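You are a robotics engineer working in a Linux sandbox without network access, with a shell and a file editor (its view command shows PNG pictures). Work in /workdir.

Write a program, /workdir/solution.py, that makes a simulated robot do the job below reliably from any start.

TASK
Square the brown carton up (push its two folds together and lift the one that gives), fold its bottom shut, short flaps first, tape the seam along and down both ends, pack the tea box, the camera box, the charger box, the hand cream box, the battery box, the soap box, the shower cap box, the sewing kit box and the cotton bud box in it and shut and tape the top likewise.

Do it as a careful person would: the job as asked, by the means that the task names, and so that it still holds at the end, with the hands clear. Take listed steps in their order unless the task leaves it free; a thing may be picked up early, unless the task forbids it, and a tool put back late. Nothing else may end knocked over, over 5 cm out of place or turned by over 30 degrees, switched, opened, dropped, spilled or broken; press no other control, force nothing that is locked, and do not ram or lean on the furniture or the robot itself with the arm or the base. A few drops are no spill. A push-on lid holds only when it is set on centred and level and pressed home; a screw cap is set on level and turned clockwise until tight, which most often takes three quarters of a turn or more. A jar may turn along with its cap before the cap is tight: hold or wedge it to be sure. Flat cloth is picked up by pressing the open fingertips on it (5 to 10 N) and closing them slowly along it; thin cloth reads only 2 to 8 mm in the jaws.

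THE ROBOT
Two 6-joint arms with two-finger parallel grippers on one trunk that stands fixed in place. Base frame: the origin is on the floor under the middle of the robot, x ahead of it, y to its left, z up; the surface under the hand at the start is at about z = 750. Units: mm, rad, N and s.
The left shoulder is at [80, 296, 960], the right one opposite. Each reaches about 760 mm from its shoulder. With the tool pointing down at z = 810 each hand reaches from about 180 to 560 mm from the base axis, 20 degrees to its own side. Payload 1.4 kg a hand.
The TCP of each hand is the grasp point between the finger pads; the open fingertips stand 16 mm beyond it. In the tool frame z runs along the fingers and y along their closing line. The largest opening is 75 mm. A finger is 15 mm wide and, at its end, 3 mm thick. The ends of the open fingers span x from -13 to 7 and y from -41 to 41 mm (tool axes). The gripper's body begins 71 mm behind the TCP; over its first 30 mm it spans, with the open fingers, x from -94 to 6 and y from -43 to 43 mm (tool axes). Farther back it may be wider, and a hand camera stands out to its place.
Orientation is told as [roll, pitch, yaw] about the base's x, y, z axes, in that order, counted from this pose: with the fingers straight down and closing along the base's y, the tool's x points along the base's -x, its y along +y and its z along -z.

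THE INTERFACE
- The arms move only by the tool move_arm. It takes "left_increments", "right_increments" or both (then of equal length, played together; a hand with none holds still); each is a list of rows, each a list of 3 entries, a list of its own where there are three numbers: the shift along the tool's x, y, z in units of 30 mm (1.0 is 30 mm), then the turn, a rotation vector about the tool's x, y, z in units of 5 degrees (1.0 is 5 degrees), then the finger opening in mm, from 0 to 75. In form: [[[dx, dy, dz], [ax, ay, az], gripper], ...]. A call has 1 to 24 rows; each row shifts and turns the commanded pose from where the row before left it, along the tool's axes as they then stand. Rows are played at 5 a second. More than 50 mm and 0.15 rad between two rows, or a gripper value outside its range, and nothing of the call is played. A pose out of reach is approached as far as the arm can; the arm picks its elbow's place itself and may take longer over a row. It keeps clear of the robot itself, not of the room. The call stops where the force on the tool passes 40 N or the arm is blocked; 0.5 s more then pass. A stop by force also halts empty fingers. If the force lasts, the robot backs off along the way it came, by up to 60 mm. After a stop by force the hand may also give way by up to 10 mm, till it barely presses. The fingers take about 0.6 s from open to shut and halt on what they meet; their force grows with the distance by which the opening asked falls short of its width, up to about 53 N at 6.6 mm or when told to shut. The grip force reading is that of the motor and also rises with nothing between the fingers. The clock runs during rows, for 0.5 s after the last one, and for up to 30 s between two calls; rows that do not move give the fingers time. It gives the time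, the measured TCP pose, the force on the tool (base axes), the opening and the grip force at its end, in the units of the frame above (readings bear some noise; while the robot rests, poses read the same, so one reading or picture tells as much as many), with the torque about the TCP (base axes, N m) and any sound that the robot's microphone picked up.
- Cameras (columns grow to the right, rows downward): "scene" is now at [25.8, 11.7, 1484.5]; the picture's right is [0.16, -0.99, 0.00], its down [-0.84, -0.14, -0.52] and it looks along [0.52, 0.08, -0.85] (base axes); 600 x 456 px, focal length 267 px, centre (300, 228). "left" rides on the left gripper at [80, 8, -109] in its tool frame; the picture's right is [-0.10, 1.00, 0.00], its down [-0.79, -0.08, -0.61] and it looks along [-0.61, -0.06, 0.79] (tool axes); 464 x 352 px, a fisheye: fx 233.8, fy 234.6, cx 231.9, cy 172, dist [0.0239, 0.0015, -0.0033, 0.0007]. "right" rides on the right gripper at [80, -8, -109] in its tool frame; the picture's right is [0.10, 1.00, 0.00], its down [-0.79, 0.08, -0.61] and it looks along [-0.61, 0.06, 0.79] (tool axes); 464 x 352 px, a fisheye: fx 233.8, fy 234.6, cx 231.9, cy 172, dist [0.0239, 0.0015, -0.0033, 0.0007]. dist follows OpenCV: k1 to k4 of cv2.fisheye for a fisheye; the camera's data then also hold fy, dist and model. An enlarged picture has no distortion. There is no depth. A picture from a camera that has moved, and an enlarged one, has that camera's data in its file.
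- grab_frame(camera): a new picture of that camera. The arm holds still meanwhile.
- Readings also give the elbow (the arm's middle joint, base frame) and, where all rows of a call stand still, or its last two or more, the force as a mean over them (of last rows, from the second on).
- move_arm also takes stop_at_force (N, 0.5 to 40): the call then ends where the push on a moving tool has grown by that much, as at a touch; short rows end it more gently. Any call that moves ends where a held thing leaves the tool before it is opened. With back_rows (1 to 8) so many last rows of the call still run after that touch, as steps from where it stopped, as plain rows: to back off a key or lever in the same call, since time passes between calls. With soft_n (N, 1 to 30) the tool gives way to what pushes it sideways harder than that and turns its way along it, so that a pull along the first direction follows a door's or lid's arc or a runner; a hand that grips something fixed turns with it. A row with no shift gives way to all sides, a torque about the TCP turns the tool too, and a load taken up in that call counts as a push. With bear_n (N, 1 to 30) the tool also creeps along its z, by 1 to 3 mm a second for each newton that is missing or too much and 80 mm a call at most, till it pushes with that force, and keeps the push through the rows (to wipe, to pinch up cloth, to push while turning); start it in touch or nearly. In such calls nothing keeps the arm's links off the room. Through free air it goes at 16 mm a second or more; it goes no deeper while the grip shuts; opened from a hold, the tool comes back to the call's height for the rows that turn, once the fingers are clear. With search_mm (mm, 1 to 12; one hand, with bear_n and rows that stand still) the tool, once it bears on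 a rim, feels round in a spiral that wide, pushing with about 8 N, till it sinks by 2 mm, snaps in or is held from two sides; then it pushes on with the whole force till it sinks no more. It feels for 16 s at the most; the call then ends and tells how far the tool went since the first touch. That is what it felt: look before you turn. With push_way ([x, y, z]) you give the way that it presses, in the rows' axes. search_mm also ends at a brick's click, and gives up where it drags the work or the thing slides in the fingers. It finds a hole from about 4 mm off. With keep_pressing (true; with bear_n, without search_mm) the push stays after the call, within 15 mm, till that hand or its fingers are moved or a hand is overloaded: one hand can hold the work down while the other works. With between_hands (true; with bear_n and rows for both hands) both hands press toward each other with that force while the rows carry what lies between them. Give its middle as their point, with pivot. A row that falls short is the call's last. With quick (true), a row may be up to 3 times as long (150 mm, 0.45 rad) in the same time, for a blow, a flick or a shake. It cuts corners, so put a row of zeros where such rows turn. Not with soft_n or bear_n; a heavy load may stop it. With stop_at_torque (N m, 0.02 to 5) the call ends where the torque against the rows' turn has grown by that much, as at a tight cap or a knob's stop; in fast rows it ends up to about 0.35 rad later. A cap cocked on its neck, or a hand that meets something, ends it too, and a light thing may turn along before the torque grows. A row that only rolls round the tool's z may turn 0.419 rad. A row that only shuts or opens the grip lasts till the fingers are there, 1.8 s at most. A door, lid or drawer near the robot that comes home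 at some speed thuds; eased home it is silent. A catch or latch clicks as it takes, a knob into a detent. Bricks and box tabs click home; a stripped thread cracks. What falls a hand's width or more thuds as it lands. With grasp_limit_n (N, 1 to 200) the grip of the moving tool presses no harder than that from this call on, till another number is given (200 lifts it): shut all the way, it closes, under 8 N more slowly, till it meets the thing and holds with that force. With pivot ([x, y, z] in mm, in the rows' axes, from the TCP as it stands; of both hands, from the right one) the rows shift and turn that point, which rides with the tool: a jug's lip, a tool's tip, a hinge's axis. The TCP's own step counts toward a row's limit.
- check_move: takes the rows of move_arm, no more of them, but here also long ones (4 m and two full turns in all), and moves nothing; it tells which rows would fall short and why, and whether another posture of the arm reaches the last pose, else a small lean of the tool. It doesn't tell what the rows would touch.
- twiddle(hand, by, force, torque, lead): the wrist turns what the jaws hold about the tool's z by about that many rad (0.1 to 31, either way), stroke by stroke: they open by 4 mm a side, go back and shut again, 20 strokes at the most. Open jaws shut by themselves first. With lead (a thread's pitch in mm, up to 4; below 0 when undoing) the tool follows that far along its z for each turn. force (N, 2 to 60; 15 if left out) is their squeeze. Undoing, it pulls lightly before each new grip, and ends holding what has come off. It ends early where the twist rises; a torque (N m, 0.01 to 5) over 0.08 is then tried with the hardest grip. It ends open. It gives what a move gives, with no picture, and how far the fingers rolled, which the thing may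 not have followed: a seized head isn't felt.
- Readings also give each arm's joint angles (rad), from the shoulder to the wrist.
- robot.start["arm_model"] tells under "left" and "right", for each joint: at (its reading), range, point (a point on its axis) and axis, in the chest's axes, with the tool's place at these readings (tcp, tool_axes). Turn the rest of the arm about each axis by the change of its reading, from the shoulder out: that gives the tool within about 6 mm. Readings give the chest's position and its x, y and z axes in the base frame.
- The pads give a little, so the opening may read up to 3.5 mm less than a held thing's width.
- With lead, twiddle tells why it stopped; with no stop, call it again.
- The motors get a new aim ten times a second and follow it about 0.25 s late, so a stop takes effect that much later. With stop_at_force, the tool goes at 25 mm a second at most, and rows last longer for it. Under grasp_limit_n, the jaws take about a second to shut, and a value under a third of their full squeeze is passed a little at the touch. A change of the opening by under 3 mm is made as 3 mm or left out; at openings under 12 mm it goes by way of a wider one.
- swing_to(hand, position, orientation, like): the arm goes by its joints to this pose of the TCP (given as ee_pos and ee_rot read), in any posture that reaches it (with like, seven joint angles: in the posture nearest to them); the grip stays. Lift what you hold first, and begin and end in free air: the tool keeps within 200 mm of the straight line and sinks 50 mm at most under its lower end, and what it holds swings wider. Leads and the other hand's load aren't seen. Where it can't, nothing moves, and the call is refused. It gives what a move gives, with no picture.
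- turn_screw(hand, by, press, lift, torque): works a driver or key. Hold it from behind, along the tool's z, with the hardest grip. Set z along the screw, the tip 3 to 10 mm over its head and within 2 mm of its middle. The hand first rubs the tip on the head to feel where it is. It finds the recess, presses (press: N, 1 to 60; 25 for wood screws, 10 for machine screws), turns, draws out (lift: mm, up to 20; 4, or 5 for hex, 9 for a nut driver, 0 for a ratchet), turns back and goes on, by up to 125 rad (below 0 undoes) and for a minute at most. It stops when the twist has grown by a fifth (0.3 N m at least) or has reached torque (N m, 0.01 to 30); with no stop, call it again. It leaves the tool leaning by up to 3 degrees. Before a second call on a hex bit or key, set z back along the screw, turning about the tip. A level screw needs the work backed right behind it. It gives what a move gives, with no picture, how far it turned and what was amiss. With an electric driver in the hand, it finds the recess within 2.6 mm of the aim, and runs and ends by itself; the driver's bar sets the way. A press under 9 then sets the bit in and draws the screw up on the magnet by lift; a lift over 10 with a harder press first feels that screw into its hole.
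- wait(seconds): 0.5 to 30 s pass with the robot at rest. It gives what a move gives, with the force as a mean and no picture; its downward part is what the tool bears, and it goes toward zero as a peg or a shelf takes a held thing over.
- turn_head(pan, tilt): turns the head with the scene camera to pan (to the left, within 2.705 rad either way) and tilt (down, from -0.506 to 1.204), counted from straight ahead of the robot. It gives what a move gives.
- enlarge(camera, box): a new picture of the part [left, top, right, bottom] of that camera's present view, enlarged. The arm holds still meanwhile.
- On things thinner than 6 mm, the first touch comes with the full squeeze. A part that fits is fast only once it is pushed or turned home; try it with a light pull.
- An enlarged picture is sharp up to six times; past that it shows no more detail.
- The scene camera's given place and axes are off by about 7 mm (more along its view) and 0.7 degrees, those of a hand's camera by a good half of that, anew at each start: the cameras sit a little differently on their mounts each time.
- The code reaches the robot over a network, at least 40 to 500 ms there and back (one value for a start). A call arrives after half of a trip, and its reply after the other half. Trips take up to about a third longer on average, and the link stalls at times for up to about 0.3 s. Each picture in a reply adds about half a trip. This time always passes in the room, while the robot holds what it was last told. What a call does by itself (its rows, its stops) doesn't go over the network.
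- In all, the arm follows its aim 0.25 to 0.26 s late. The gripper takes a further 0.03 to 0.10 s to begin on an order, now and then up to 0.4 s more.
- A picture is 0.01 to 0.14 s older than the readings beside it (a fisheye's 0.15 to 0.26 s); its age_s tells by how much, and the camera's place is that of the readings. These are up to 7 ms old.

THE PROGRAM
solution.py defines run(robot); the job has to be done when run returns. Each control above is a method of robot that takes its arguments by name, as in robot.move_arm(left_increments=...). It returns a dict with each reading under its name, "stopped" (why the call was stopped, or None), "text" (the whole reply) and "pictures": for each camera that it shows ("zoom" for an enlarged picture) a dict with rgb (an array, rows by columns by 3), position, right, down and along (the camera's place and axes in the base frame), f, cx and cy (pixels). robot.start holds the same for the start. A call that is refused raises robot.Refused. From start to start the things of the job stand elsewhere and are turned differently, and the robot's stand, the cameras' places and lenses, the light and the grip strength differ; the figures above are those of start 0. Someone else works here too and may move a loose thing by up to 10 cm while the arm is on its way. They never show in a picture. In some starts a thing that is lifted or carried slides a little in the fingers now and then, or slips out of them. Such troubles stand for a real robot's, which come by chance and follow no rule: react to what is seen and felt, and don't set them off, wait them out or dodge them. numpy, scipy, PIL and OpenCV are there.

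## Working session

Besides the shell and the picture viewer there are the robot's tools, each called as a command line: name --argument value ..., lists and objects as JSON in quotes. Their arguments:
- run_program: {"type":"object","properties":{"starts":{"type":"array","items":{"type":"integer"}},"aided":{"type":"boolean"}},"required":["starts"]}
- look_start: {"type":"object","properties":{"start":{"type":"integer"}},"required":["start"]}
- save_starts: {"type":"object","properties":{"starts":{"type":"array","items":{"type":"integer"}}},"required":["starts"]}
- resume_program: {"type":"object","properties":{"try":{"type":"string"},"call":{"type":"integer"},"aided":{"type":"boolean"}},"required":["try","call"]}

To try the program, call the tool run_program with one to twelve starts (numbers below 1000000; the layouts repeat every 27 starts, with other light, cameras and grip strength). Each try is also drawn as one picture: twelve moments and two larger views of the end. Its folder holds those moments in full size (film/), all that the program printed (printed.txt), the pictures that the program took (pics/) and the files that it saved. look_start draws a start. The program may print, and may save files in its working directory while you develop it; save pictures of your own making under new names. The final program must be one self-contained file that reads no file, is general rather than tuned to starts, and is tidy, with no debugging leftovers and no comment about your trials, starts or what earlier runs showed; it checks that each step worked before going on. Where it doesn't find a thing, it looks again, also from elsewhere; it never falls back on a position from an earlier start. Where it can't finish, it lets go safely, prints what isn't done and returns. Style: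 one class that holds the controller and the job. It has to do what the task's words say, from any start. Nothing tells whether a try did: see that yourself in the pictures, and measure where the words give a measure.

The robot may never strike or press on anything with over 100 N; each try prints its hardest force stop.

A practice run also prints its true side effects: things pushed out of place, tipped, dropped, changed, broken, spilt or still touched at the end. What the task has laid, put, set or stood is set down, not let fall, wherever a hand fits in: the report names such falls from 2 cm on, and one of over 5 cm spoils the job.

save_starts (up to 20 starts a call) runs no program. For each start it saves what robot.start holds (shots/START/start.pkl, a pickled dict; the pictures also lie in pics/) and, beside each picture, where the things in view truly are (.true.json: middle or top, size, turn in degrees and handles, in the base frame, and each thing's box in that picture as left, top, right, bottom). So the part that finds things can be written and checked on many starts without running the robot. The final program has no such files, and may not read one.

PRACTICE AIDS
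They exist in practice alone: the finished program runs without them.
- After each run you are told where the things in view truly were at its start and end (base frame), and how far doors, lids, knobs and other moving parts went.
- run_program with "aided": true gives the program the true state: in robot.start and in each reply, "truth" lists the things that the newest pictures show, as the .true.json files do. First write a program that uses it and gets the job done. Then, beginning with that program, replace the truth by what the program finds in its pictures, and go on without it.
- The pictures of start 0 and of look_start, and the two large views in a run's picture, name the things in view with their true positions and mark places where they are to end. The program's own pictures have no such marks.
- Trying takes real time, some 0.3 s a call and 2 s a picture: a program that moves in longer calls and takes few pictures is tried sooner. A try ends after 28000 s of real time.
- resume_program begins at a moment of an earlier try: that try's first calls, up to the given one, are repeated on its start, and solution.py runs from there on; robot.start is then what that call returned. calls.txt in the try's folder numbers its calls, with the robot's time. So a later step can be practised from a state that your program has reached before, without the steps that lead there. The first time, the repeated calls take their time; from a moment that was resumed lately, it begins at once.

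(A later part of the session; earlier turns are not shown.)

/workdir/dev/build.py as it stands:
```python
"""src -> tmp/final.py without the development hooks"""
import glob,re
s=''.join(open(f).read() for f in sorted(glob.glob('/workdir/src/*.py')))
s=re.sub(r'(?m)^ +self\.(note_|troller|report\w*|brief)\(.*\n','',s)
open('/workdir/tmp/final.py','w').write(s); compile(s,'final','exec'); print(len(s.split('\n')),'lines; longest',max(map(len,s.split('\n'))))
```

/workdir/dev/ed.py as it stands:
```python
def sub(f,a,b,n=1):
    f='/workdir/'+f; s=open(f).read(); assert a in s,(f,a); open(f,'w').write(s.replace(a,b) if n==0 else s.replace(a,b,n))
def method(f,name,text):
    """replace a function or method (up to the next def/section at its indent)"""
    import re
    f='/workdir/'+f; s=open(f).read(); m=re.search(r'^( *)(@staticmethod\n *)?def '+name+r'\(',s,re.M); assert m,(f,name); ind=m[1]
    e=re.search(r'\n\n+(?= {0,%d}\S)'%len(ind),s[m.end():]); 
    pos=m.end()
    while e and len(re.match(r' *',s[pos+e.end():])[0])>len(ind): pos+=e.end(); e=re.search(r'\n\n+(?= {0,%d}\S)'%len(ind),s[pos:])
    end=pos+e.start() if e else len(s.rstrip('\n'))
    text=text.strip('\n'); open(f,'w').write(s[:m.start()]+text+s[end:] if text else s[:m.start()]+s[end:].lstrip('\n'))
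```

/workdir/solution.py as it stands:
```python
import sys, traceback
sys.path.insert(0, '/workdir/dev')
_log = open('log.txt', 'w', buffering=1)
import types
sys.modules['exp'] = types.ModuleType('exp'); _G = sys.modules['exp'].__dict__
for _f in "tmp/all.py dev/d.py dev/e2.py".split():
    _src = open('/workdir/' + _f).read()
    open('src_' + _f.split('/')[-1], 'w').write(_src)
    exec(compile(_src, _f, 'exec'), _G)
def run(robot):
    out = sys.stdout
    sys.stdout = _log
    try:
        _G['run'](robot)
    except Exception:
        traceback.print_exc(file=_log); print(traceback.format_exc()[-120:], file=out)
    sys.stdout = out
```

```bash
cd /workdir && python3 - <<'E'
s=open('dev/ed.py').read()
s=s.replace("f='/workdir/'+f;","f=P(f);")
s="def P(f):\n    return '/workdir/'+(f if '.' in f else 'src/'+f+'.py')\n"+s
open('dev/ed.py','w').write(s)
E
python3 dev/build.py; cp tmp/final.py tmp/final_122.py; python3 tmp/p1.py && cat src/d_job.py
```

```text
1994 lines; longest 147

    # ---------------------------------------------------------------- the carton's frame

    def set_frame(self, origin, yaw):
        """u runs to the right along the carton, v away from the robot."""
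        self.origin, self.yaw, self.u, self.v = origin, yaw, heading(yaw - 90), heading(yaw)

    def at(self, a, b, z):
        return self.origin + a * self.u + b * self.v + z * Z

    def both(self, make, *stages):
        """Paths for the two hands from make(hand, *stage)."""
        return {hand: [make(hand, *stage) for stage in stages] for hand in HANDS}

    def park(self, *hands, aside=0):
        """Takes hands up and aside, out of the head camera's view of the work."""
        paths = {}
        for hand in hands or HANDS:
            p = vec(315 - aside / 2, (340 + aside) * SIDE[hand], self.headroom)
            if 'wall' in self.fixtures:
                p[1] -= max(115 - gap(self.fixtures['wall'], p), 0)
            paths[hand] = tip_way(p, tool_axes(heading(SIDE[hand] * 10) * 0.3 - Z, -X))
        self.swing(**paths)

    def rise(self, *hands, height=None):
        """Takes hands straight up, above the carton or to a given height, and parks them."""
        paths = {}
        for hand in hands or HANDS:
            p, R = self.want[hand][:2]
            paths[hand] = loose_way(hand, p + max((height or self.headroom) - (p + R @ TIP)[2], 0) * Z, R)
        self.swing(**paths)
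        self.park(*hands)

    def release(self, hand, p):
        """Lowers what a hand holds until the TCP is at p, lets go of it and takes the hand up."""
        self.move(10, **{hand: way(p + 4 * Z)})
        self.forget(hand)
        self.move(10, **{hand: [way(p), way(), way(grip=min(75, self.opening(hand) + 38)), way(p + 50 * Z)]})
        self.move(**{hand: loose_way(hand, p + 130 * Z, self.want[hand][1])})

    def forget(self, hand):
        self.load[hand], self.contact[hand] = (0.0, ZERO), TIP
        self.taken.pop(hand, None)

    def put_back(self, hand):
        """Returns what a hand holds to where it was taken."""
        (p, R), (q, Q) = self.taken[hand], self.want[hand][:2]
        lift = max(985 - (q + Q @ self.contact[hand])[2], 0) * Z
        self.swing(**{hand: [loose_way(hand, q + lift, Q), loose_way(hand, p + 200 * Z, R)]})
        self.move(**{hand: way(p + 50 * Z, R)})
        self.release(hand, p)

    # ---------------------------------------------------------------- the tape gun

    def see_gun(self, side):
        """Finds the lying gun with the right hand's camera, from above it with the camera on its nose's side or not."""
        for attempt in range(5):
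            if self.gun:
                grip, yaw = self.gun
                self.swing(right=loose_way(RIGHT, grip + 150 * Z + 45 * (side > 0) * heading(yaw),
                                           tool_axes(-Z, side * heading(yaw)), 75))
            else:
                self.park(RIGHT, aside=50 * attempt)
            grip, yaw, match = find_gun(self.look(RIGHT))
            self.report_gun(grip, yaw, match)
            expected, self.gun = self.gun, (grip, yaw) if match > 0.3 else None
            if expected and self.gun and norm(grip - expected[0]) < 30 and abs(wrap(yaw - expected[1])) < 15:
                return
        raise RuntimeError('cannot find the tape gun')

    def grasp_gun(self, side, *places):
        """Grasps the lying gun by its handle, with the hand camera on its nose's side (1) or the other (-1)."""
        self.limit_grip(RIGHT, 200)
        for _ in range(3):
            self.see_gun(side)
            grip = self.gun[0]
            for lean in range(0, 40, 4):
                poses = [(p + 50 * Z, tool_axes(heading(yaw) * sin(lean) - Z * cos(lean), side * heading(yaw)))
                         for p, yaw in (self.gun, *places)]
                if side > 0 or min(inverse(RIGHT, *pose)[1] for pose in poses) > 0.05:
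                    break
            self.move(right=way(*poses[0], 60))
            self.settle(RIGHT)
            self.move(15, right=[way(grip), way(grip=0)])
            if self.holds_gun():
                self.load[RIGHT], self.taken[RIGHT] = (5.0, side * vec(54, -15, 0)), (grip, poses[0][1])
                return
            self.move(right=[way(grip=75), way(grip + 50 * Z)])
        raise RuntimeError('cannot grasp the tape gun')

    def holds_gun(self):
        return abs(self.opening(RIGHT) - 21.5) < 3.5

    def shift_gun(self, to_grip, to_yaw):
        """Lifts the lying gun a little and lays it down elsewhere."""
        for _ in range(3):
            self.grasp_gun(-1, (to_grip, to_yaw))
            self.gun_home = self.gun_home or self.gun
            to_R = turn(Z, to_yaw - self.gun[1]) @ self.want[RIGHT][1]
            self.move(15, right=[way(self.gun[0] + 22 * Z), way(to_grip + 22 * Z, to_R)])
            self.release(RIGHT, to_grip)
            self.gun = to_grip, to_yaw
            self.see_gun(-1)
            if norm(self.gun[0] - to_grip) < 20 and abs(self.gun[1] - to_yaw) < 8:
                return self.park(RIGHT)
        raise RuntimeError('the tape gun does not stay in the hand')

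    def set_gun_aside(self):
        """Lays the gun out of the carton's way, turned so that it can be taken the other way round for taping."""
        azimuth = np.degrees(np.arcsin((self.lane - 215) / 450))
        self.shift_gun(np.r_[(arm_base(RIGHT) + 450 * heading(azimuth))[:2], GUN_GRIP], azimuth + 70)

    # ---------------------------------------------------------------- squaring

    def drag(self, spots, origin, yaw):
        """Slides the carton to another place under two fingertips, the left and the right one's at spots."""
        paths = {}
        for hand, (a, b, z) in zip(HANDS, spots):
            track = [self.origin + share * (origin - self.origin) + z * Z
                     + turn(Z, self.yaw + share * (yaw - self.yaw)) @ vec(b, -a, 0) for share in (0, 0.33, 0.67, 1)]
            p, q = track[0], track[-1]
            R = within_reach(hand, [p + 60 * Z, q + 60 * Z], tool_axes(-Z, arm_base(hand) - p), (3, 1, 2), 0.12)
            pull = 3 * unit(q - p) - 6 * Z
            paths[hand] = [tip_way(p + 60 * Z, R, 0), tip_way(p + 10 * Z, R), tip_way(p, R, 0, -6 * Z),
                           *[tip_way(point, R, 0, pull) for point in track], tip_way(q, R, 0, -4 * Z),
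                           tip_way(q, R), tip_way(q + 15 * Z, R, 14), tip_way(q + 60 * Z, R)]
        self.swing(**{hand: path[0] for hand, path in paths.items()})
        self.move(**{hand: path[1] for hand, path in paths.items()})
        self.move(12, pressing=True, **{hand: path[2:] for hand, path in paths.items()})

    def place_flat(self):
        """Slides the flat carton to where both hands reach its folds."""
        place = vec(495, self.lane, TABLE)
        for _ in range(4):
            self.see_flat(self.flat.centre, 30)
            if norm(self.origin - place) < 18 and abs(self.yaw) < 4:
                return
            self.drag([(-70, -20, 8), (220, -20, 8)], place, 0)
            self.flat = self.flat._replace(centre=place - 85 * Y, yaw=0)
            self.park()
        raise RuntimeError('the flat carton does not slide')

    def open_carton(self):
        for hand in HANDS:
            self.limit_grip(hand, 200)
        for _ in range(5):
            self.place_flat()
            self.square_up()
            self.park()
            self.see_carton((*self.at(50, 0, 0)[:2], self.yaw, 50), (20, 30, 5, 30, *OPEN), (True, False, OPEN))
            if self.shear > 50:
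                del self.fixtures['flat']
                self.squared = True
                return
        raise RuntimeError('the carton does not open')

    def at_fold(self, hand, a, z, force, lean):
        """The edge of the upper fingertip at a fold of the flat carton."""
        inward, grip = self.u * SIDE[hand], 0 if hand == LEFT else 10
        R = tool_axes(inward * sin(lean) - Z * cos(lean) + 0.35 * self.v, -self.v)
        edge = TIP - Y * SIDE[hand] * (3 + grip / 2)
        return way(self.at(a, -10, z + (6 + grip) * sin(lean)) - R @ edge, R, grip, force)

    def square_up(self, left_lean=40, right_lean=37):
        """Pushes the folds together, lifts the right one and takes it well past upright."""
        u = self.u

        def left(a, z, force=ZERO, more=0):
            return self.at_fold(LEFT, a, z, force, left_lean + more)

        def right(a, z, force=ZERO, more=0):
            return self.at_fold(RIGHT, a, z, force, right_lean + more)

        def arc(angle, push):
            return right(120 + 170 * cos(angle), 170 * sin(angle) - 6, -push * (u * cos(angle) + Z * sin(angle)),
                         -angle / 10)

        self.swing(left=left(-140, 90), right=right(310, 90))
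        self.move(left=left(-138, 25), right=right(308, 25))
        self.settle(*HANDS)
        self.move(8, pressing=True, left=left(-132, 0, -8 * Z), right=right(304, 0, -6 * Z))
        self.feel(RIGHT, Z)
        self.move(8, pressing=True, right=[right(304, 0, -2 * Z), right(278, 0, -5 * u - 2 * Z)])
        self.origin = self.origin - 12 * u
        self.move(10, pressing=True, left=left(-120, 0, 11 * u - 8 * Z), right=right(290, 0, -14 * u - 2 * Z))
        stages = ((14, 17), (30, 14), (55, 8), (80, 6), (98, 6))
        self.move(10, pressing=True, right=[arc(*stage) for stage in stages],
                  left=[left(-120, 0, max(push * cos(angle) - 3, 0) * u - 8 * Z, angle / 10) for angle, push in stages])
        self.move(left=[left(-140, 70, more=10), left(-280, 170)])
        self.move(10, right=[arc(115, 7), arc(135, 7), arc(120, 3), arc(105, 3), arc(90, 3), right(210, 215, more=-9)])

    # ---------------------------------------------------------------- turning the carton

    def on_short_flap(self, hand, edge, yaw, tilt, pitch, grip=None, back=0, lift=0, shear=90):
        """A pinch on the near short flap of the carton tilted up about its far edge on the table."""
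        ahead, u = heading(yaw), heading(yaw - 90)
        along, across = ahead * cos(tilt) - Z * sin(tilt), ahead * sin(tilt) + Z * cos(tilt)
        flap = u * cos(shear) + across * sin(shear)
        fingers, (height, depth) = along * cos(pitch) - flap * sin(pitch), (110, 14) if pitch > 0 else (92, 30)
        p = edge + (3 + lift) * Z - SIDE[hand] * 121 * u + height * flap - (self.length - depth) * along - back * fingers
        return way(p, tool_axes(fingers, -flap), grip)

    def check_pinch(self, *hands):
        for hand in hands:
            if not 0.8 < self.opening(hand) < 5.5:
                raise RuntimeError(f'the {hand} hand does not hold its flap')

    def stand_up(self, to_centre, to_yaw):
        """Takes the lying carton by its near short flaps and stands it on its far end."""
        self.length = 189 if self.upright else 270
        start, yaw, shear = self.at(0, self.length - 135, 0), self.yaw, self.shear
        end = to_centre - 86 * heading(to_yaw)
        half, pinch = vec(485, (start[1] + end[1]) / 2, TABLE), self.on_short_flap
        self.swing(left=pinch(LEFT, start + 120 * Z, yaw, 0, 40, 75, 45, 0, shear))
        self.move(left=pinch(LEFT, start, yaw, 0, 18, 75, 46, 22, shear))
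        self.settle(LEFT, tolerance=4)
        self.move(left=[pinch(LEFT, start, yaw, 0, 10, 75, 0, 0, shear), way(grip=0)])
        self.note_('pinched')
        self.check_pinch(LEFT)
        self.move(15, left=[pinch(LEFT, start, yaw, 10, 10, 0, 0, 0, 85), pinch(LEFT, (start + half) / 2, yaw, 30, 10),
                            pinch(LEFT, half, 0, 50, 10)])
        self.note_('50')
        self.check_pinch(LEFT)
        self.swing(right=pinch(RIGHT, half, 0, 50, -35, 75, 100))
        self.move(right=[pinch(RIGHT, half, 0, 50, -35), way(grip=0)])
        self.check_pinch(RIGHT)
        self.move(left=[way(grip=24), pinch(LEFT, half, 0, 50, -35), way(grip=0)])
        self.note_('regrasped')
        self.check_pinch(*HANDS)
        stages = (half, 0, 53, 16), (0.6 * half + 0.4 * end, 0.33, 66, 22), (end + 15 * Y, 0.5, 84, 24), (end, 1, 93, 22), (end, 1, 90, -2)
        self.move(15, **self.both(pinch, *[(edge, share * to_yaw, tilt, -35, 0, 0, lift) for edge, share, tilt, lift in stages]))
        self.relax()
        self.set_frame(to_centre + (self.length - 87.5) * Z, to_yaw)

    def carry(self, centre, yaw):
        """Lifts the standing carton by its pinched short flaps and sets it down at another place."""
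        Q, to = turn(Z, yaw - self.yaw), np.r_[centre[:2], self.origin[2]]
        paths = {}
        for hand, (p, R, _, _) in self.want.items():
            q = to + Q @ (p - self.origin)
            paths[hand] = [way(p + 12 * Z), way(q + 12 * Z, Q @ R), way(q)]
        self.move(12, **paths)
        self.set_frame(to, yaw)

    def erect(self, centre, yaw):
        """Gets the squared carton to stand at a place, its short flaps upright between the fingers of both hands."""
        self.headroom = 1025 if self.upright else 1065
        if self.lying:
            self.stand_up(*((centre, yaw) if self.upright else (centre - (12, 12, 0), yaw - 3)))
        else:
            self.pinch_short_flaps()
            self.carry(centre, yaw)
        for attempt in range(4):
            self.check_pinch(*HANDS)
            self.see_standing(OPEN, 5, 20)
            if norm((self.origin - centre)[:2]) < 14 + 5 * attempt and abs(self.yaw - yaw) < 2.5 + attempt:
                return
            self.carry(centre, yaw)
        raise RuntimeError('the carton does not come to its place')

    def bent(self, hand, end, *folds):
        """The path that folds the upright short flap at one end, pinched by a hand, inward by these angles."""
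        p, R = self.want[hand][:2]
        hinge = np.r_[p[:2], self.origin[2]]
        turns = [turn(heading(self.yaw - 90 + self.shear), fold * SIDE[end]) for fold in folds]
        return [way(hinge + Q @ (p - hinge), Q @ R) for Q in turns]

    def on_end_flap(self, end, fold, grip=None, back=0):
        """A pinch from above on the standing carton's short flap at one end."""
        along = heading(self.yaw - 90 + self.shear)
        Q = turn(along, fold * SIDE[end])
        R = Q @ tool_axes(along * sin(35) - Z * cos(35), -along)
        return way(self.at(-121 * SIDE[end], 6, 0) + Q @ ((65 + back) * Z) - back / 2 * along, R, grip)

    def splay(self):
        """Bends the short flaps, both still pinched, outward and out of the packing hand's way."""
        self.move(15, **{hand: self.bent(hand, hand, -25, -50, -80, -40) for hand in HANDS})
        self.note_('splayed')
        self.move(**{hand: [way(grip=34), self.withdrawn(hand, 70)] for hand in HANDS})
        self.rise()
        self.see_standing(SPLAYED, (8, 8, 3, 3))

    def pinch_short_flaps(self):
        """Pinches both short flaps and takes them upright; a splayed left one is bent back so that it stays so."""
        folds, pinch = dict(zip(HANDS, self.folds)), self.on_end_flap
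        self.swing(**{hand: [loose_way(hand, *pinch(hand, folds[hand] * 0.4, 55, 95)[:3]), pinch(hand, folds[hand], 55, 60)]
< truncated lines 288-323 >
...ce)

    def bar(self, a, z, lean=36):
        """The right hand with the slope of its fingers about level, to press the short flaps down."""
        R = tool_axes(-self.u * sin(lean) - Z * cos(lean), -self.u)
        R = within_reach(RIGHT, self.at(a, -10, z), R, (1, 3, 1.2), 0.04)
        return tip_way(self.at(a, -16 - R @ vec(-70, 0, -80) @ self.v, z), R, 0)

    def fold_short_flaps(self):
        """Folds the right flap down under the right hand's body, then the left one under its fingers, which stay on it."""
        bar = self.bar
        self.swing(right=bar(10, 150, 45))
        self.move(right=bar(10, 100, 45))
        stages = ((-35, 15, 43), (-36, -6, 50)) if self.upright else ((-35, 0), (-38, -35))
        self.move(15, right=[bar(*stage) for stage in ((-10, 50, 42), *stages)])
        self.note_('right')
        for a in (-130, -142) if self.upright else (-118, -136):
            self.move(right=[bar(-35, 40), bar(-35, 125), bar(a - 5, 125)])
            self.move(15, right=[bar(a, 86, 34), bar(-108, 76, 33), bar(-90, 55, 30), bar(-56, 25, 30), bar(-54, 3)])
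            self.settle(RIGHT)
            self.note_('left')
            self.see_squared(*[(False, self.upright, (fold, 85, 0, 0)) for fold in (85, 12)], doubt=5)
            if min(self.folds[:2]) > 60:
                return
        raise RuntimeError('the short flaps are not shut')

    def on_long_flap(self, side, fold, grip=None, back=0, up=0):
        """The left hand at the left end of the back (side 1) or front (-1) long flap."""
        flap, pitch = Z * cos(fold) - side * self.v * sin(fold), 6 + back / 7
        fingers = self.u * cos(pitch) - flap * sin(pitch)
        p = self.at(-102 + 84 * side * cos(self.shear) - back, 84 * side, 4 + up) + 60 * flap
        return way(p, tool_axes(fingers, -flap), grip)

    def pinch_long_flap(self, side, fold):
        for deeper in 0, 10:
            self.move(left=self.on_long_flap(side, fold, 60, 45))
            self.settle(LEFT, tolerance=4)
            self.move(left=[self.on_long_flap(side, fold, back=-deeper), way(grip=0)])
            if self.opening(LEFT) > 0.8:
                break
        self.check_pinch(LEFT)

    def swivel(self):
        """Draws the carton's left end in by its pinched flap, until the arms can pass each other in taping."""
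        angle = np.clip((17.5 + self.origin @ vec(0.06, 0.082, 0) - self.yaw) / 1.24, 0, 24)
        pivot, Q = self.at(160, 0, 0), turn(Z, angle)
        forces = {LEFT: -2 * self.v, RIGHT: -5 * Z}
        self.move(8, **{hand: [way(force=forces[hand]), (*loose_way(hand, pivot + Q @ (p - pivot), Q @ R)[:3], forces[hand]),
                               way(force=force)]
                        for hand, (p, R, _, force) in self.want.items()})
        self.set_frame(pivot + Q @ (self.origin - pivot), self.yaw + angle)

    def fold_long_flaps(self):
        pinch, tip = self.on_long_flap, self.fingertip
        front, back = self.folds[2:] * (self.folds[2:] > 12)
        self.swing(left=pinch(1, back, 60, 70, 25))
        self.pinch_long_flap(1, back)
        self.move(12, left=[pinch(1, max(fold, back)) for fold in (15, 30, 40)])
        self.note_('back 43')
        if not back:
            self.swing(30, right=[self.bar(-45, 70), self.bar(0, 130)])
        self.move(12, left=[pinch(1, 60), pinch(1, 74)])
        self.note_('back 76')
        self.swing(right=tip(RIGHT, 85, 20, 120, 25, 0))
        self.move(15, right=[tip(RIGHT, 70, 20, 60, 25), tip(RIGHT, 70, 20, 26, 25)])
        self.move(15, left=pinch(1, 80), right=tip(RIGHT, 70, 20, 16, 25, 0, -3.5 * Z))
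        self.note_('R on')
        self.move(left=[pinch(1, 80, 34, up=12), pinch(1, 80, back=55, up=12)])
        self.note_('released')
        self.move(12, right=tip(RIGHT, 70, 20, 7, 25, 0, -8 * Z))
        self.note_('back flat')
        self.move(left=pinch(-1, front, 60, 55, 20))
        self.see_standing((90, 90, front, 90), (1, 1, 3, 3))
        self.pinch_long_flap(-1, front)
        self.move(12, left=[pinch(-1, max(fold, front)) for fold in (15, 30, 45, 60, 76)])
        self.note_('front')
        self.swivel()
        self.note_('swivelled')
        self.move(left=[way(grip=14), pinch(-1, 50, 50), pinch(-1, 50, back=55, up=8)])
        self.swing(left=self.straddle(-25, 120, a=-130))
        self.see_standing((90, 90, 40, 90), (1, 1, 6, 3))
        self.move(left=self.straddle(-30, 75))
        self.move(12, left=[self.straddle(-57 + 60 * sin(fold), 4 + 60 * cos(fold), (self.v * cos(fold) - Z * sin(fold)) * push)
                            for fold, push in ((15, 0), (35, 0), (55, 1), (72, 2))] + [self.straddle(0, 7, -12 * Z)])
        self.move(right=[way(), self.shifted(RIGHT, 45 * Z, 14), tip(RIGHT, 160, -40, 130, 25)])
        self.park(RIGHT)
        self.see_standing(SHUT, (1, 1, 5, 5))
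        if min(self.folds) < 78:
            raise RuntimeError('the long flaps are not shut')

    def press_shut(self, centre):
        """Presses down long flaps that have been shut before; if tape holds them, at the place for taping."""
        if min(self.folds) > 80:
            self.slide(centre, 29)
        self.swing(left=(*self.straddle(0, 120)[:2], 75, ZERO))
        self.settle(LEFT)
        self.move(12, left=[(*self.straddle(0, 25)[:2], 75, -5 * Z), self.straddle(0, 7, -12 * Z)])
        self.see_standing(SHUT, (1, 1, 5, 5))

    def straddle(self, b, z, force=ZERO, a=-75):
        """The left hand's open fingertips, one for each long flap."""
        R = tool_axes(self.u * sin(35) - Z * cos(35), -self.u)
        return tip_way(self.at(a, b, z), within_reach(LEFT, self.at(a, b, z), R, (2, 1, 2), 0.04), 52, force)

    # ---------------------------------------------------------------- taping

    def take_gun(self):
        """Picks the lying gun up with the hand camera toward its nose, and anew if it has slipped in the fingers."""
        for _ in range(4):
            self.grasp_gun(1)
            self.contact[RIGHT] = ROLLER
            grip, R = self.want[RIGHT][:2]
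            self.move(15, right=[way(grip + 50 * Z), loose_way(RIGHT, grip + 200 * Z, R)])
            if self.holds_gun():
                self.swing(right=self.roller(240, 70, 12))
            if not self.holds_gun():
                self.forget(RIGHT)
            elif self.see_roller():
                return
            else:
                self.lay_gun_down()
        raise RuntimeError('the tape gun does not stay in the hand')

    def lay_gun_down(self):
        self.swing(right=self.roller(240, 150 if self.upright else 80, 12))
        self.put_back(RIGHT)

    def roller(self, a, z, lean, push=(0, 0), skew=0):
        """The gun nose down with its roller over the seam; push is along u and z."""
        u = heading(self.yaw - 90 + skew)
        R = turn(u, -4) @ tool_axes(np.cross(Z, u), u * sin(lean) - Z * cos(lean))
        return way(self.at(a, 0, z) - R @ self.contact[RIGHT], R, 0, push[0] * self.u + push[1] * Z)

    def see_roller(self):
        """Holds the roller beside the carton's right end and finds where it sits in the hand. Whether it was found."""
        for a in 165, 195:
            self.move(right=self.roller(a, 35, 12))
            self.settle(RIGHT)
            p, R = self.pose(RIGHT)
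            place, match = find_roller(self.zoom(p + R @ ROLLER, 110), p, R, self.table_tint)
            self.report_roller(place, match)
            if match > 0.55:
                self.contact[RIGHT] = place
                return True
        return False

    def roll(self, *path):
        """Rolls the gun along a path. Gives what was heard: a rip is tape running off, a snap is tape parting."""
        self.sounds = []
        self.move(8, fragile=True, right=list(path))
        return re.findall('rip|snap', ' '.join(self.sounds)) or ['nothing']

    def anchor(self, z, force=ZERO, back=0, grip=None):
        """The left fingertips on the far left corner of the shut carton, out of the gun's way."""
        R = tool_axes(heading(-100) * sin(66) - Z * cos(66), -Z) @ turn(Z, -55)
        return tip_way(self.at(-80, 64, z) - back * R[:, 2], R, grip, force)

    def start_tape(self):
        """Lays tape up the right end and onto the top, while the left hand holds the flaps down."""
        roller, end, top = self.roller, False, False
        for again in range(3):
            if again and not self.see_roller():
                break
            self.move(15, right=roller(158, -46, 12))
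            self.settle(RIGHT)
            self.move(8, right=[roller(134, -46, 12), roller(134, -46, 12, (-4.5, 0))])
            self.feel(RIGHT, self.u, 25)
            self.troller()
            end |= self.roll(roller(134, -46, 12, (-4.5, 0)), roller(134, -6, 12, (-4.5, 0.5)))[-1] == 'rip'
            self.move(8, right=[roller(134, 14, 12), roller(130, 34, 12), roller(100, 32, 12), roller(102, 19, 12),
                                roller(102, 19, 12, (0, -7))])
            self.feel(RIGHT, Z, 25)
            top |= self.roll(roller(102, 19, 12, (0, -7)), roller(35, 19, 12, (-0.5, -7)))[-1] == 'rip'
            self.troller()
            if end and top:
                return
            self.move(15, right=[roller(35, 19, 12), roller(60, 120, 12), roller(170, 120, 12)])
        raise RuntimeError('the tape does not take')

    def finish_tape(self):
        """Lays the tape on along the seam and down the left end, and tears it off."""
        roller, skew = self.roller, np.clip(45 - self.yaw, 0, 16)
        self.move(left=[self.straddle(0, 7), self.straddle(0, 50), self.straddle(30, 70, a=-200)])
        self.swing(left=self.anchor(50, back=40, grip=0))
        self.move(left=self.anchor(25))
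        self.move(12, left=[self.anchor(10), self.anchor(10, (-12 if self.upright else -15) * Z)])
        top = self.roll(roller(-50, 19, 30, (-0.5, -7), skew / 2), roller(-112, 19, 54, (-0.5, -7), skew))
        self.note_('far edge')
        self.troller()
        self.move(8, right=[roller(-120, 19, 55, skew=skew), roller(-148, 18, 58, skew=skew), roller(-148, -8, 58, skew=skew),
                            roller(-137, -8, 58, skew=skew), roller(-137, -8, 58, (4.5, 0), skew)])
        self.feel(RIGHT, self.u, 25)
        end = self.roll(*[roller(-137, z, lean, (4.5, -0.5), skew) for z, lean in ((-8, 58), (-30, 58), (-50, 54))])
        self.note_('down')
        self.troller()
        self.move(8, right=[roller(-137, -48, 54, skew=skew), roller(-160, -42, 52, skew=skew)])
        self.move(left=[self.anchor(10), self.anchor(24, back=8), self.anchor(55, back=30)])
        self.park(LEFT)
        self.move(right=roller(-170, 75, 40, skew=skew))
        return set(top) == {'rip'} and end[0] == 'rip'

    def tape(self):
        """Tapes the seam of the flaps that the left hand holds down, and checks the tape."""
        self.take_gun()
        self.start_tape()
        heard = self.finish_tape()
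        self.lay_gun_down()
        self.park()
        self.see_standing(SHUT, (1, 1, 5, 5), 25)
        view = self.zoom(self.origin, 150)
        seam = np.array([[self.at(a, b, 7) for b in (-10, 0, 10)] for a in range(-108, 109, 6)])
        covered = sample(np.float32(orangeness(view, self.table_tint)), project(view, seam)).max(1).mean()
        self.report_tape(heard, covered)
        if not heard or covered < 0.96:
            raise RuntimeError('the tape does not cover the seam and both ends')
        self.taped, self.folds = True, vec(*SHUT)

    def close(self, centre, yaw):
        """Folds the open end shut at a place and tapes it, going on from how far that has got."""
        if self.lying or max(self.folds[2:]) < 20:
            self.erect(centre, yaw)
            self.crease_short_flaps()
            self.fold_short_flaps()
        if min(self.folds[2:]) < 36:
            self.fold_long_flaps()
        else:
            self.press_shut(centre + vec(-42, -28, 0))
        self.tape()

    def hook(self, hand, centre, yaw, pitch, gap=0, squeeze=0):
        """The pad of the outer one of the open fingers on an end wall, the inner finger beside a long wall."""
        inward, slant = heading(yaw - 90) * SIDE[hand], heading(yaw) * cos(pitch) - Z * sin(pitch)
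        R = tool_axes(inward * sin(36) + slant * cos(36), np.cross(slant, heading(yaw - 90)))
        return way(centre - (124 + gap) * inward - R @ self.contact[hand], R, 75, squeeze * inward)

    def lay_down(self, to_centre, to_yaw):
        """Takes the carton between both hands and lays it on its back, its open end toward the robot."""
        start, yaw = self.at(0, -64, -45), self.yaw
        end = to_centre + 5 * heading(to_yaw) + 152 * Z
        self.contact = {hand: TIP + 37.5 * SIDE[hand] * Y for hand in HANDS}
        self.swing(**{hand: loose_way(hand, *self.hook(hand, start + 95 * Z, yaw, 45, 60)[:3]) for hand in HANDS})
        self.move(**self.both(self.hook, (start + 20 * Z - 15 * self.v, yaw, 35, 60), (start - 10 * self.v, yaw, 30, 25)))
        self.settle(*HANDS, tolerance=4)
        self.note_('near')
        self.move(8, **self.both(self.hook, (start, yaw, 30, 12), (start, yaw, 30), (start, yaw, 30, 0, 7)))
        self.note_('squeezed')
        for stage in ((start + 50 * Z + 20 * X, yaw, 32, 0, 7), ((start + end) / 2 + 84 * Z, to_yaw, 38, 0, 7),
                      (end + 70 * Z - 30 * X, to_yaw, 47, 0, 7), (end - 10 * Z, to_yaw, 47, 0, 7)):
            self.move(10, **self.both(self.hook, stage))
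            self.note_('turning')
        self.move(10, **self.both(self.hook, (end, to_yaw, 47), (end + 12 * Z, to_yaw, 50, 25), (end + 80 * Z, to_yaw, 50, 40)))
        self.contact = {hand: TIP for hand in HANDS}
        self.set_frame(to_centre, to_yaw)

    def slide(self, centre, yaw):
        """Slides the carton, lying or standing with its taped end up, to a place."""
        for attempt in range(4):
            place, top = np.r_[centre[:2], self.origin[2]], 176 if self.lying else 7
            if norm(self.origin - place) < (30 if self.lying else 20) + 4 * attempt and abs(self.yaw - yaw) < 6 + 4 * self.lying:
                return
            self.drag([(-80, 0, top), (80, 0, top)], place, yaw + 0.12 * (yaw - self.yaw))
            self.set_frame(place, yaw)
            self.park()
            self.see_squared((self.lying, self.upright, self.folds))

    def turn_over(self):
        """Stands the carton on its taped bottom, by way of its back, ready for packing."""
        centre, yaw = TURNING_PLACE
        if not self.upright:
            self.slide(centre, yaw)
            self.lay_down(centre + 57 * X, yaw)
            self.rise()
            self.see_squared((True, True, OPEN), (False, True, OPEN), (False, False, SHUT))
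        if not self.upright:
            raise RuntimeError('the carton does not turn over')
        if self.lying:
            self.slide(centre + 57 * X, yaw)
        self.erect(*PACKING_PLACE)
        self.splay()
```

```bash
cd /workdir && cat src/g_run.py; cat tmp/t10.py
```

```text
    # ---------------------------------------------------------------- the whole job

    def let_go(self, hand):
        """Sets down what a hand holds, opens it and takes it clear."""
        self.move(**{hand: way(*self.pose(hand))})
        if hand in self.taken and self.opening(hand) > 10:
            height = self.taken[hand][0][2]
            try:
                self.put_back(hand)
            except RuntimeError:
                self.release(hand, np.r_[self.pose(hand)[0][:2], height])
        else:
            self.forget(hand)
            self.move(**{hand: [way(grip=max(40, self.want[hand][2])), self.withdrawn(hand, 45)]})
        self.rise(hand)

    def attempt(self, step):
        """Tries a step up to four times, with the hands taken clear after each failure. Whether it worked."""
        troubles = RuntimeError, ValueError, self.robot.Refused
        for again in range(4):
            try:
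                if again and self.squared:
                    self.see_anew()
                step()
                return True
            except troubles as trouble:
                self.report_trouble()
                print('Trouble:', trouble)
            for hand in RIGHT, LEFT:
                with suppress(*troubles):
                    self.let_go(hand)
        return False

    def work(self):
        steps = {'finding the things': self.take_stock,
                 'laying the tape gun ready': self.set_gun_aside,
                 'clearing the work area': self.clear_work_area,
                 'squaring the carton': self.open_carton,
                 'shutting and taping the bottom': lambda: self.close(*BOTTOM_PLACE),
                 'turning the carton over': self.turn_over,
                 'packing the boxes': self.pack,
                 'shutting and taping the top': lambda: self.close(*TOP_PLACE)}
        undone = list(steps)
        while undone and self.attempt(steps[undone[0]]):
            undone.pop(0)
        if self.gun_home and not self.attempt(lambda: self.shift_gun(*self.gun_home)):
            undone.append('putting the tape gun back')
        print('Not done: ' + ', '.join(undone) + '.' if undone else 'The carton is packed and taped.')


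def run(robot):
    Packer(robot).work()
import sys,re; sys.path.insert(0,'/workdir/dev')
from off import *
np.set_printoptions(precision=2)
for d in sorted(glob.glob('runs/122_*')+glob.glob('runs/119_*')):
    for m in re.finditer(r'(\d+) tape heard (\w+)',open(d+'/log.txt').read()):
        n=int(m[1]); v,im,tt,_=kept(f'{d}/v_{n:04d}_*'); st,_,x,_=kept(f'{d}/v_{n-1:04d}_*')[3]
        o=x[:3]+RIM[st[1]]*Z; u,w=heading(x[3]-90),heading(x[3])
        def tint(bs): return sample(v.sharp,project(v,o-124*u+np.array([[[b*w+(z+dz)*Z for b in bs for dz in(-3,0,3)] for z in(-10,-27,-44)]])[0])).mean(1)
        df=tint(range(-14,15,4))-tint([-50,-45,-40,-35,35,40,45,50])
        print(d[5:8],d[14:],int(st[1]),m[2][0],'%.2f'%taped_share(v,tt,o,x[3]),df[:,0],df[:,2])
```

```bash
cd /workdir && sed -n 284,325p src/d_job.py; cat src/a_*.py > /dev/null; python3 dry.py 0 2>&1 | tail -3; timeout 300 python3 tmp/t10.py 2>&1 | tail -40
```

```text
        """Pinches both short flaps and takes them upright; a splayed left one is bent back so that it stays so."""
        folds, pinch = dict(zip(HANDS, self.folds)), self.on_end_flap
        self.swing(**{hand: [loose_way(hand, *pinch(hand, folds[hand] * 0.4, 55, 95)[:3]), pinch(hand, folds[hand], 55, 60)]
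                      for hand in HANDS})
        self.settle(*HANDS)
        self.move(**{hand: [pinch(hand, folds[hand]), way(grip=0)] for hand in HANDS})
        self.check_pinch(*HANDS)
        self.move(15, left=[pinch(LEFT, share * folds[LEFT]) for share in (0.5, 0, -0.67, 0)],
                  right=[pinch(RIGHT, share * folds[RIGHT]) for share in (1, 1, 0.5, 0)])

    # ---------------------------------------------------------------- folding

    def crease(self, end):
        self.move(15, right=self.bent(RIGHT, end, 15, 30, 52, 25))
        self.move(right=[way(grip=40), self.withdrawn(RIGHT, 75)])
        self.rise(RIGHT)

    def crease_short_flaps(self):
        """Bends both short flaps inward, so that they stay leaning. Both hands pinch them at first."""
        self.move(left=[way(grip=40), self.withdrawn(LEFT, 70)])
        self.rise(LEFT)
        self.crease(RIGHT)
        self.see_standing((0, 22, 0, 0), (8, 10, 3, 3))
        fold = self.folds[0]
        p, R = self.on_end_flap(LEFT, fold, back=60)[:2]
        self.swing(right=[loose_way(RIGHT, p + height * Z, R, 60) for height in (35, 0)])
        self.settle(RIGHT)
        self.move(right=[self.on_end_flap(LEFT, fold), way(grip=0), self.on_end_flap(LEFT, 0)])
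        self.check_pinch(RIGHT)
        self.crease(LEFT)
        self.see_standing(CREASED, (10, 10, 3, 3))

    def fingertip(self, hand, a, b, z, lean, grip=None, force=ZERO):
        """A fingertip over the carton, the hand leaning out over its own end."""
        inward = self.u * SIDE[hand]
        if hand == LEFT:
            return tip_way(self.at(a, b, z), tool_axes(inward * sin(lean) - Z * cos(lean), -Z), grip, force)
        R = tool_axes(inward * sin(lean) - Z * cos(lean) + 0.45 * self.v, 0.7 * self.u - self.v)
        return tip_way(self.at(a, b, z), within_reach(hand, self.at(a, b, z), R), grip, force)

    def bar(self, a, z, lean=36):
        """The right hand with the slope of its fingers about level, to press the short flaps down."""
    if 'DRY' in globals(): f=DRYCK
                             ^^^^^
NameError: name 'DRYCK' is not defined
119 1000 0 T 1.00 [0.02 0.02 0.02] [0.2  0.24 0.26]
119 1002 0 T 1.00 [0.02 0.01 0.01] [0.23 0.28 0.27]
119 1006 0 T 1.00 [0.06 0.05 0.05] [0.15 0.17 0.18]
119 1007 0 T 1.00 [0.03 0.02 0.02] [0.22 0.26 0.24]
119 1007 1 T 1.00 [0.06 0.05 0.05] [0.13 0.16 0.17]
119 1009 0 T 1.00 [-0.01 -0.01 -0.01] [0.3  0.35 0.33]
119 1009 1 T 1.00 [0.04 0.03 0.03] [0.13 0.16 0.18]
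119 1011 0 T 1.00 [0.06 0.03 0.03] [0.23 0.23 0.23]
119 1011 1 T 1.00 [0.07 0.06 0.05] [0.1  0.12 0.16]
122 1001 0 T 1.00 [0.05 0.05 0.04] [0.15 0.16 0.17]
122 1006 0 T 1.00 [0.07 0.07 0.06] [0.12 0.16 0.19]
122 1006 1 T 1.00 [0.1  0.1  0.09] [0.04 0.07 0.08]
122 14 0 T 1.00 [0.07 0.06 0.05] [0.12 0.18 0.2 ]
122 14 1 T 1.00 [0.08 0.07 0.07] [0.09 0.12 0.13]
122 16 0 T 1.00 [0.1  0.08 0.08] [0.09 0.11 0.12]
122 16 1 T 1.00 [0.14 0.11 0.11] [0.01 0.03 0.05]
122 17 0 T 1.00 [0.04 0.03 0.04] [0.18 0.23 0.22]
122 18 0 F 1.00 [-0.    0.    0.01] [0.02 0.01 0.27]
122 19 0 F 1.00 [0. 0. 0.] [0.   0.01 0.02]
122 20 0 T 1.00 [-0.01 -0.01 -0.01] [0.32 0.34 0.32]
122 21 0 T 1.00 [0.04 0.04 0.05] [0.16 0.17 0.17]
122 21 1 F 1.00 [ 0.   -0.    0.09] [0.02 0.03 0.06]
122 21 1 T 1.00 [0.09 0.09 0.08] [0.04 0.06 0.08]
122 22 0 T 1.00 [-0.02 -0.03 -0.02] [0.27 0.33 0.34]
122 22 1 F 0.96 [-0.    0.    0.03] [0.02 0.03 0.2 ]
```

```bash
cd /workdir && cat src/b_motion.py; cat dev/drystub.py
```

```text
class Packer:
    """The controller and the job. A step that cannot be done raises RuntimeError."""

    def __init__(self, robot):
        self.robot = robot
        self.reading = robot.start
        self.sounds, self.boxes, self.fixtures = [], {}, {}
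        self.tried, self.unseen, self.stacks = Counter(), Counter(), Counter()
        self.gun, self.gun_home, self.headroom, self.astray, self.taken = None, None, 1025, set(), {}
        self.squared = self.creased = self.sealed = self.taped = self.upright = False
        self.offset = {hand: np.zeros(6) for hand in HANDS}
        self.mount = {camera: np.zeros(6) for camera in (*HANDS, 'scene')}
        self.trim = {hand: np.zeros(6) for hand in HANDS}
        self.felt = {hand: np.zeros(6) for hand in HANDS}
        self.drift = {hand: np.zeros(6) for hand in HANDS}
        self.contact = {hand: TIP for hand in HANDS}
        self.load = {hand: (0.0, ZERO) for hand in HANDS}
        self.sent = {hand: self.read_pose(hand) for hand in HANDS}
        self.want = {hand: way(*self.pose(hand), min(75.0, self.opening(hand))) for hand in HANDS}

    # ---------------------------------------------------------------- readings

    def call(self, control, **arguments):
        reply = getattr(self.robot, control)(**arguments)
        if 'left_ee_pos' in reply:
            self.reading = reply
        self.sounds += [line for line in reply['text'].split('\n') if line.startswith('heard')]
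        return reply

    def read_pose(self, hand):
        R = Rotation.from_euler('xyz', self.reading[hand + '_ee_rot']).as_matrix() @ DOWN
        return vec(*self.reading[hand + '_ee_pos']), R

    def joints(self, hand):
        return inverse(hand, *self.read_pose(hand))[0] + self.offset[hand] + self.felt[hand] - PLAY * self.drift[hand]

    def pose(self, hand):
        return forward(hand, self.joints(hand))

    def opening(self, hand):
        return self.reading[hand + '_opening']

    # ---------------------------------------------------------------- motion

    def filled(self, hand, path):
        ways = [self.want[hand]]
        for step in path if isinstance(path, list) else [path]:
            ways.append(tuple(old if new is None else new for old, new in zip(ways[-1], step)))
        return ways

    def move(self, step=30, by_joints=False, fragile=False, pressing=False, **paths):
        """Takes the hands through their waypoints together."""
        ways = {hand: self.filled(hand, path) for hand, path in paths.items()}
        rows = {hand: [] for hand in ways}
        for i in range(1, max(map(len, ways.values()))):
            legs = {hand: (w[min(i - 1, len(w) - 1)], w[min(i, len(w) - 1)]) for hand, w in ways.items()}
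            count = 1
            for hand, (a, b) in legs.items():
                p, R = forward(hand, self.leg(hand, a, b, 16, by_joints))
                angle = norm(rotvec(R[1:] @ R[:-1].transpose(0, 2, 1))).max()
                count = max(count, 16 * norm(np.diff(p, axis=0)).max() / step, 16 * angle / min(0.13, step / 130),
                            norm(b[3] - a[3]) / 4, 4 * (abs(b[2] - a[2]) > 2))
            count = int(np.ceil(count - 0.01))
            for hand, (a, b) in legs.items():
                q = self.leg(hand, a, b, count, by_joints)
                rows[hand] += [(q[k], b[2], a[3] + (b[3] - a[3]) * k / count) for k in range(1, count + 1)]
        self.play(rows, fragile, pressing)

    def swing(self, step=42, **paths):
        """A longer move through free air, after which what was learnt at the last place no longer holds."""
        for hand in paths:
            self.trim[hand], self.felt[hand] = np.zeros((2, 6))
        self.move(step, by_joints=True, **paths)
        for hand in self.astray & set(paths):
            self.astray.remove(hand)
            self.restate(hand)

    def restate(self, hand):
        """Gives a hand its commanded pose outright, which is known only roughly after a call that ended early."""
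        p, R = self.sent[hand]
        try:
            self.call('swing_to', hand=hand, position=p.tolist(), like=self.reading[hand + '_joint angles'],
                      orientation=Rotation.from_matrix(R @ DOWN).as_euler('xyz').tolist())
        except self.robot.Refused:
            self.astray.add(hand)

    @staticmethod
    def leg(hand, a, b, count, by_joints):
        share = np.linspace(0, 1, count + 1)[:, None]
        if by_joints:
            q, margin = inverse(hand, np.array([a[0], b[0]]), np.array([a[1], b[1]]))
            q = q[0] + share * (q[1] - q[0])
        else:
            R = a[1] @ Rotation.from_rotvec(share * rotvec(a[1].T @ b[1])).as_matrix()
            q, margin = inverse(hand, a[0] + share * (b[0] - a[0]), R)
        if margin[1:].min() < min(margin[0], 0) - 0.06:
            raise RuntimeError(f'the {hand} hand cannot reach {np.round(b[0])}')
        return np.clip(q, LOW, HIGH)

    def aims(self, hand, rows):
        """The poses to command for rows of (joints, grip, force), allowing for softness and friction."""
        q = np.array([row[0] for row in rows])
        weight, centre = self.load[hand]
        extra = give(hand, q, np.array([row[2] for row in rows]), self.contact[hand])
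        extra += give(hand, q, weight * Z, centre) + self.trim[hand] - self.offset[hand] - self.felt[hand]
        last = inverse(hand, *self.want[hand][:2])[0]
        for i, now in enumerate(q):
            self.drift[hand] = np.clip(self.drift[hand] + (now - last) / 0.003, -1, 1)
            extra[i] += (LAG + PLAY) * self.drift[hand]
            last = now
        return list(zip(*forward(hand, np.clip(q + extra, LOW + 0.003, HIGH - 0.003))))

    def play(self, rows, fragile, pressing):
        """Sends rows to the arms. A lost grip ends it only if fragile, a jolt only if not pressing."""
        total = len(next(iter(rows.values())))
        done = stops = 0
        while done < total:
            part = {hand: rows[hand][done:done + 20] for hand in rows}
            aims = {hand: self.aims(hand, part[hand]) for hand in part}
            steps, source = self.increments(aims, part)
            for first in range(0, len(source), 24):
                reply = self.call('move_arm', **{hand + '_increments': steps[hand][first:first + 24] for hand in part})
                short = re.findall(r'(left|right) hand out of reach.*?row (\d+).*?short by ([\d.]+) mm', reply['text'])
                halt = re.search(r'row (\d+)', reply['stopped'] or '')
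                row = int(halt[1]) if halt else int(short[0][1]) if short else 24
                last = source[min(first + row, len(source)) - 1]
                if short or reply['stopped']:
                    break
            for hand in part:
                q, grip, force = part[hand][last]
                self.want[hand] = (*forward(hand, q), grip, force)
                self.sent[hand] = aims[hand][last]
            done += last + 1
            if reply['stopped']:
                stops += 1
                self.astray.update(HANDS)
                self.sent = {hand: self.read_pose(hand) for hand in HANDS}
                harmless = not fragile if 'left the tool' in reply['stopped'] else pressing and 'force' in reply['stopped']
                if stops > 3 or not harmless:
                    self.halt(reply['stopped'].split(';')[0])
                for hand in HANDS:
                    rows.setdefault(hand, [(inverse(hand, *self.want[hand][:2])[0], *self.want[hand][2:])] * total)
                done -= 1
            elif short:
                for hand, _, _ in short:
                    self.astray.add(hand)
                    extra = inverse(hand, *self.sent[hand])[0] - part[hand][last][0]
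                    self.sent[hand] = forward(hand, self.joints(hand) + extra)
                if max(float(gap) for _, _, gap in short) > 25:
                    self.halt('a hand could not get there')

    def halt(self, reason):
        for hand in HANDS:
            self.want[hand] = way(*self.pose(hand), self.want[hand][2])
        raise RuntimeError(reason)

    def increments(self, aims, rows):
        """Commanded poses as rows of move_arm, split where too long, and the pose that each row leads to."""
        steps, source, last = {hand: [] for hand in aims}, [], dict(self.sent)
        for i in range(len(next(iter(aims.values())))):
            gaps = {hand: (aims[hand][i][0] - last[hand][0], rotvec(last[hand][1].T @ aims[hand][i][1]))
                    for hand in aims}
            count = int(max(max(norm(shift) / 49, norm(twist) / 0.148) for shift, twist in gaps.values())) + 1
            source += [i] * count
            for hand, (shift, twist) in gaps.items():
                for k in range(count):
                    R = last[hand][1] @ Rotation.from_rotvec(twist * k / count).as_matrix()
                    steps[hand].append([(R.T @ shift / count / 30).tolist(),
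                                        (np.degrees(twist) / count / 5).tolist(), float(rows[hand][i][1])])
                last[hand] = aims[hand][i]
        return steps, source

    def miss(self, hand):
        """From where the hand's working point is to where it is wanted."""
        (p, R), (q, Q) = self.pose(hand), self.want[hand][:2]
        return q - p + (Q - R) @ self.contact[hand]

    def retrim(self, hand):
        """Trims the commands of a hand in free air by what its joints miss, and gives that."""
        miss = inverse(hand, *self.want[hand][:2])[0] - self.joints(hand)
        sent = inverse(hand, *self.sent[hand])[0]
        self.trim[hand] = np.clip(self.trim[hand] + np.clip(0.9 * miss, LOW - sent, HIGH - sent), -0.1, 0.1)
        return miss

    def settle(self, *hands, tolerance=2.5):
        """Brings hands in free air to read where they are wanted."""
        for _ in range(3):
            off = [hand for hand in hands if norm(self.miss(hand)) > tolerance]
            if not off:
                return
            for hand in off:
                self.drift[hand] = np.clip(self.drift[hand] + self.retrim(hand) / 0.008, -1, 1)
            self.move(**dict.fromkeys(off, way()))

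    def feel(self, hand, normal, limit=15):
        """Corrects a hand's readings by the face that it presses on, which is where the hand is wanted."""
        p, R = self.pose(hand)
        shift = normal * np.clip(self.miss(hand) @ normal, -limit, limit)
        self.felt[hand] = self.felt[hand] + inverse(hand, p + shift, R)[0] - inverse(hand, p, R)[0]

    def shifted(self, hand, shift, grip=None):
        return way(self.want[hand][0] + shift, None, grip)

    def withdrawn(self, hand, distance):
        p, R = self.want[hand][:2]
        return loose_way(hand, p - distance * R[:, 2], R)

    def relax(self):
        """Takes the strain out of both arms: they are to stay where they are."""
        self.move(**{hand: way(*self.pose(hand)) for hand in HANDS})
GUN={0:(457,-390,3),1:(395,-482,2),2:(495,-535,19),3:(423,-468,-17),5:(425,-492,5),6:(472,-444,9),7:(377,-342,-19)}.get(S,(FLAT[0]-40,FLAT[1]-400,0))
_sg=D.see_gun
def sg(s,side):
    g=s.gun or (vec(*GUN[:2],780)+48*heading(GUN[2]),GUN[2]); G['find_gun']=lambda v:(*g,1); _sg(s,side)
D.see_gun=sg; D.holds_gun=lambda s:True
_fc=G['fit_carton']
def fc2(v,b,st,x,sp):
    f=_fc(v,b,st,x,sp); x=f.x
    if st==(True,False) and 20<x[4]<60: x[4]=72; x[1]+=20
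    return f
G['fit_carton']=fc2

_sf=D.set_frame; _sc=D.see_carton
def sc(s,g,sp,*sts):
    D.dlying=len(sts)>1; _sc(s,g,sp,*sts); st=(s.lying,s.upright); o=s.origin+(85*cos(s.shear)*s.u if st[0] else 0); s.model=[vec(*o[:2],TABLE,s.yaw,s.shear,*s.folds),st]
D.see_carton=sc
def wrapm(name,before=None,after=None):
    f=getattr(D,name,None)
    def g(s,*a,**k):
        if before: before(s,*a,**k)
        r=f(s,*a,**k)
        if after: after(s,*a,**k)
        return r
    if f: setattr(D,name,g)
def none(s,*a,**k): s.model=None
for n in('square_up','stand_up','lay_down','drag','carry'): wrapm(n,none)
def nt(s,tag):
    F={'splayed':{5:-38,6:-38},'right':{6:90},'left':{5:90},'back 43':{8:37},'back 76':{8:76},'back flat':{8:90},'front':{7:45}}.get(tag,{})
    for i,v in F.items() if s.model else (): s.model[0][i]=v
D.note_=nt
def shut(s,*a): s.model[0][5:]=90
wrapm('take_gun',shut)
G['orangeness']=lambda v,t:v.clear>-1; D.report_tape=lambda *a:None
G['find_roller']=lambda *a:(ROLLER,1)
def lt(s,*p): s.move(8,right=list(p)); return ['rip']
D.roll=lt

_TL={0:(238,578),1:(288,506),2:(345,437),3:(277,437),4:(141,654),5:(330,461),6:(328,570),7:(190,605),8:(292,461),9:(237,555),10:(340,434),11:(238,510),12:(245,452),13:(335,440)}
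def _ft(v):
    y=-45.7*(S==4); return Block(turn(Z,y)@vec(_TL[S][0]+256,_TL[S][1]-600,TABLE),y,vec(252,600,100)),np.zeros(2)
G['find_table']=_ft
```

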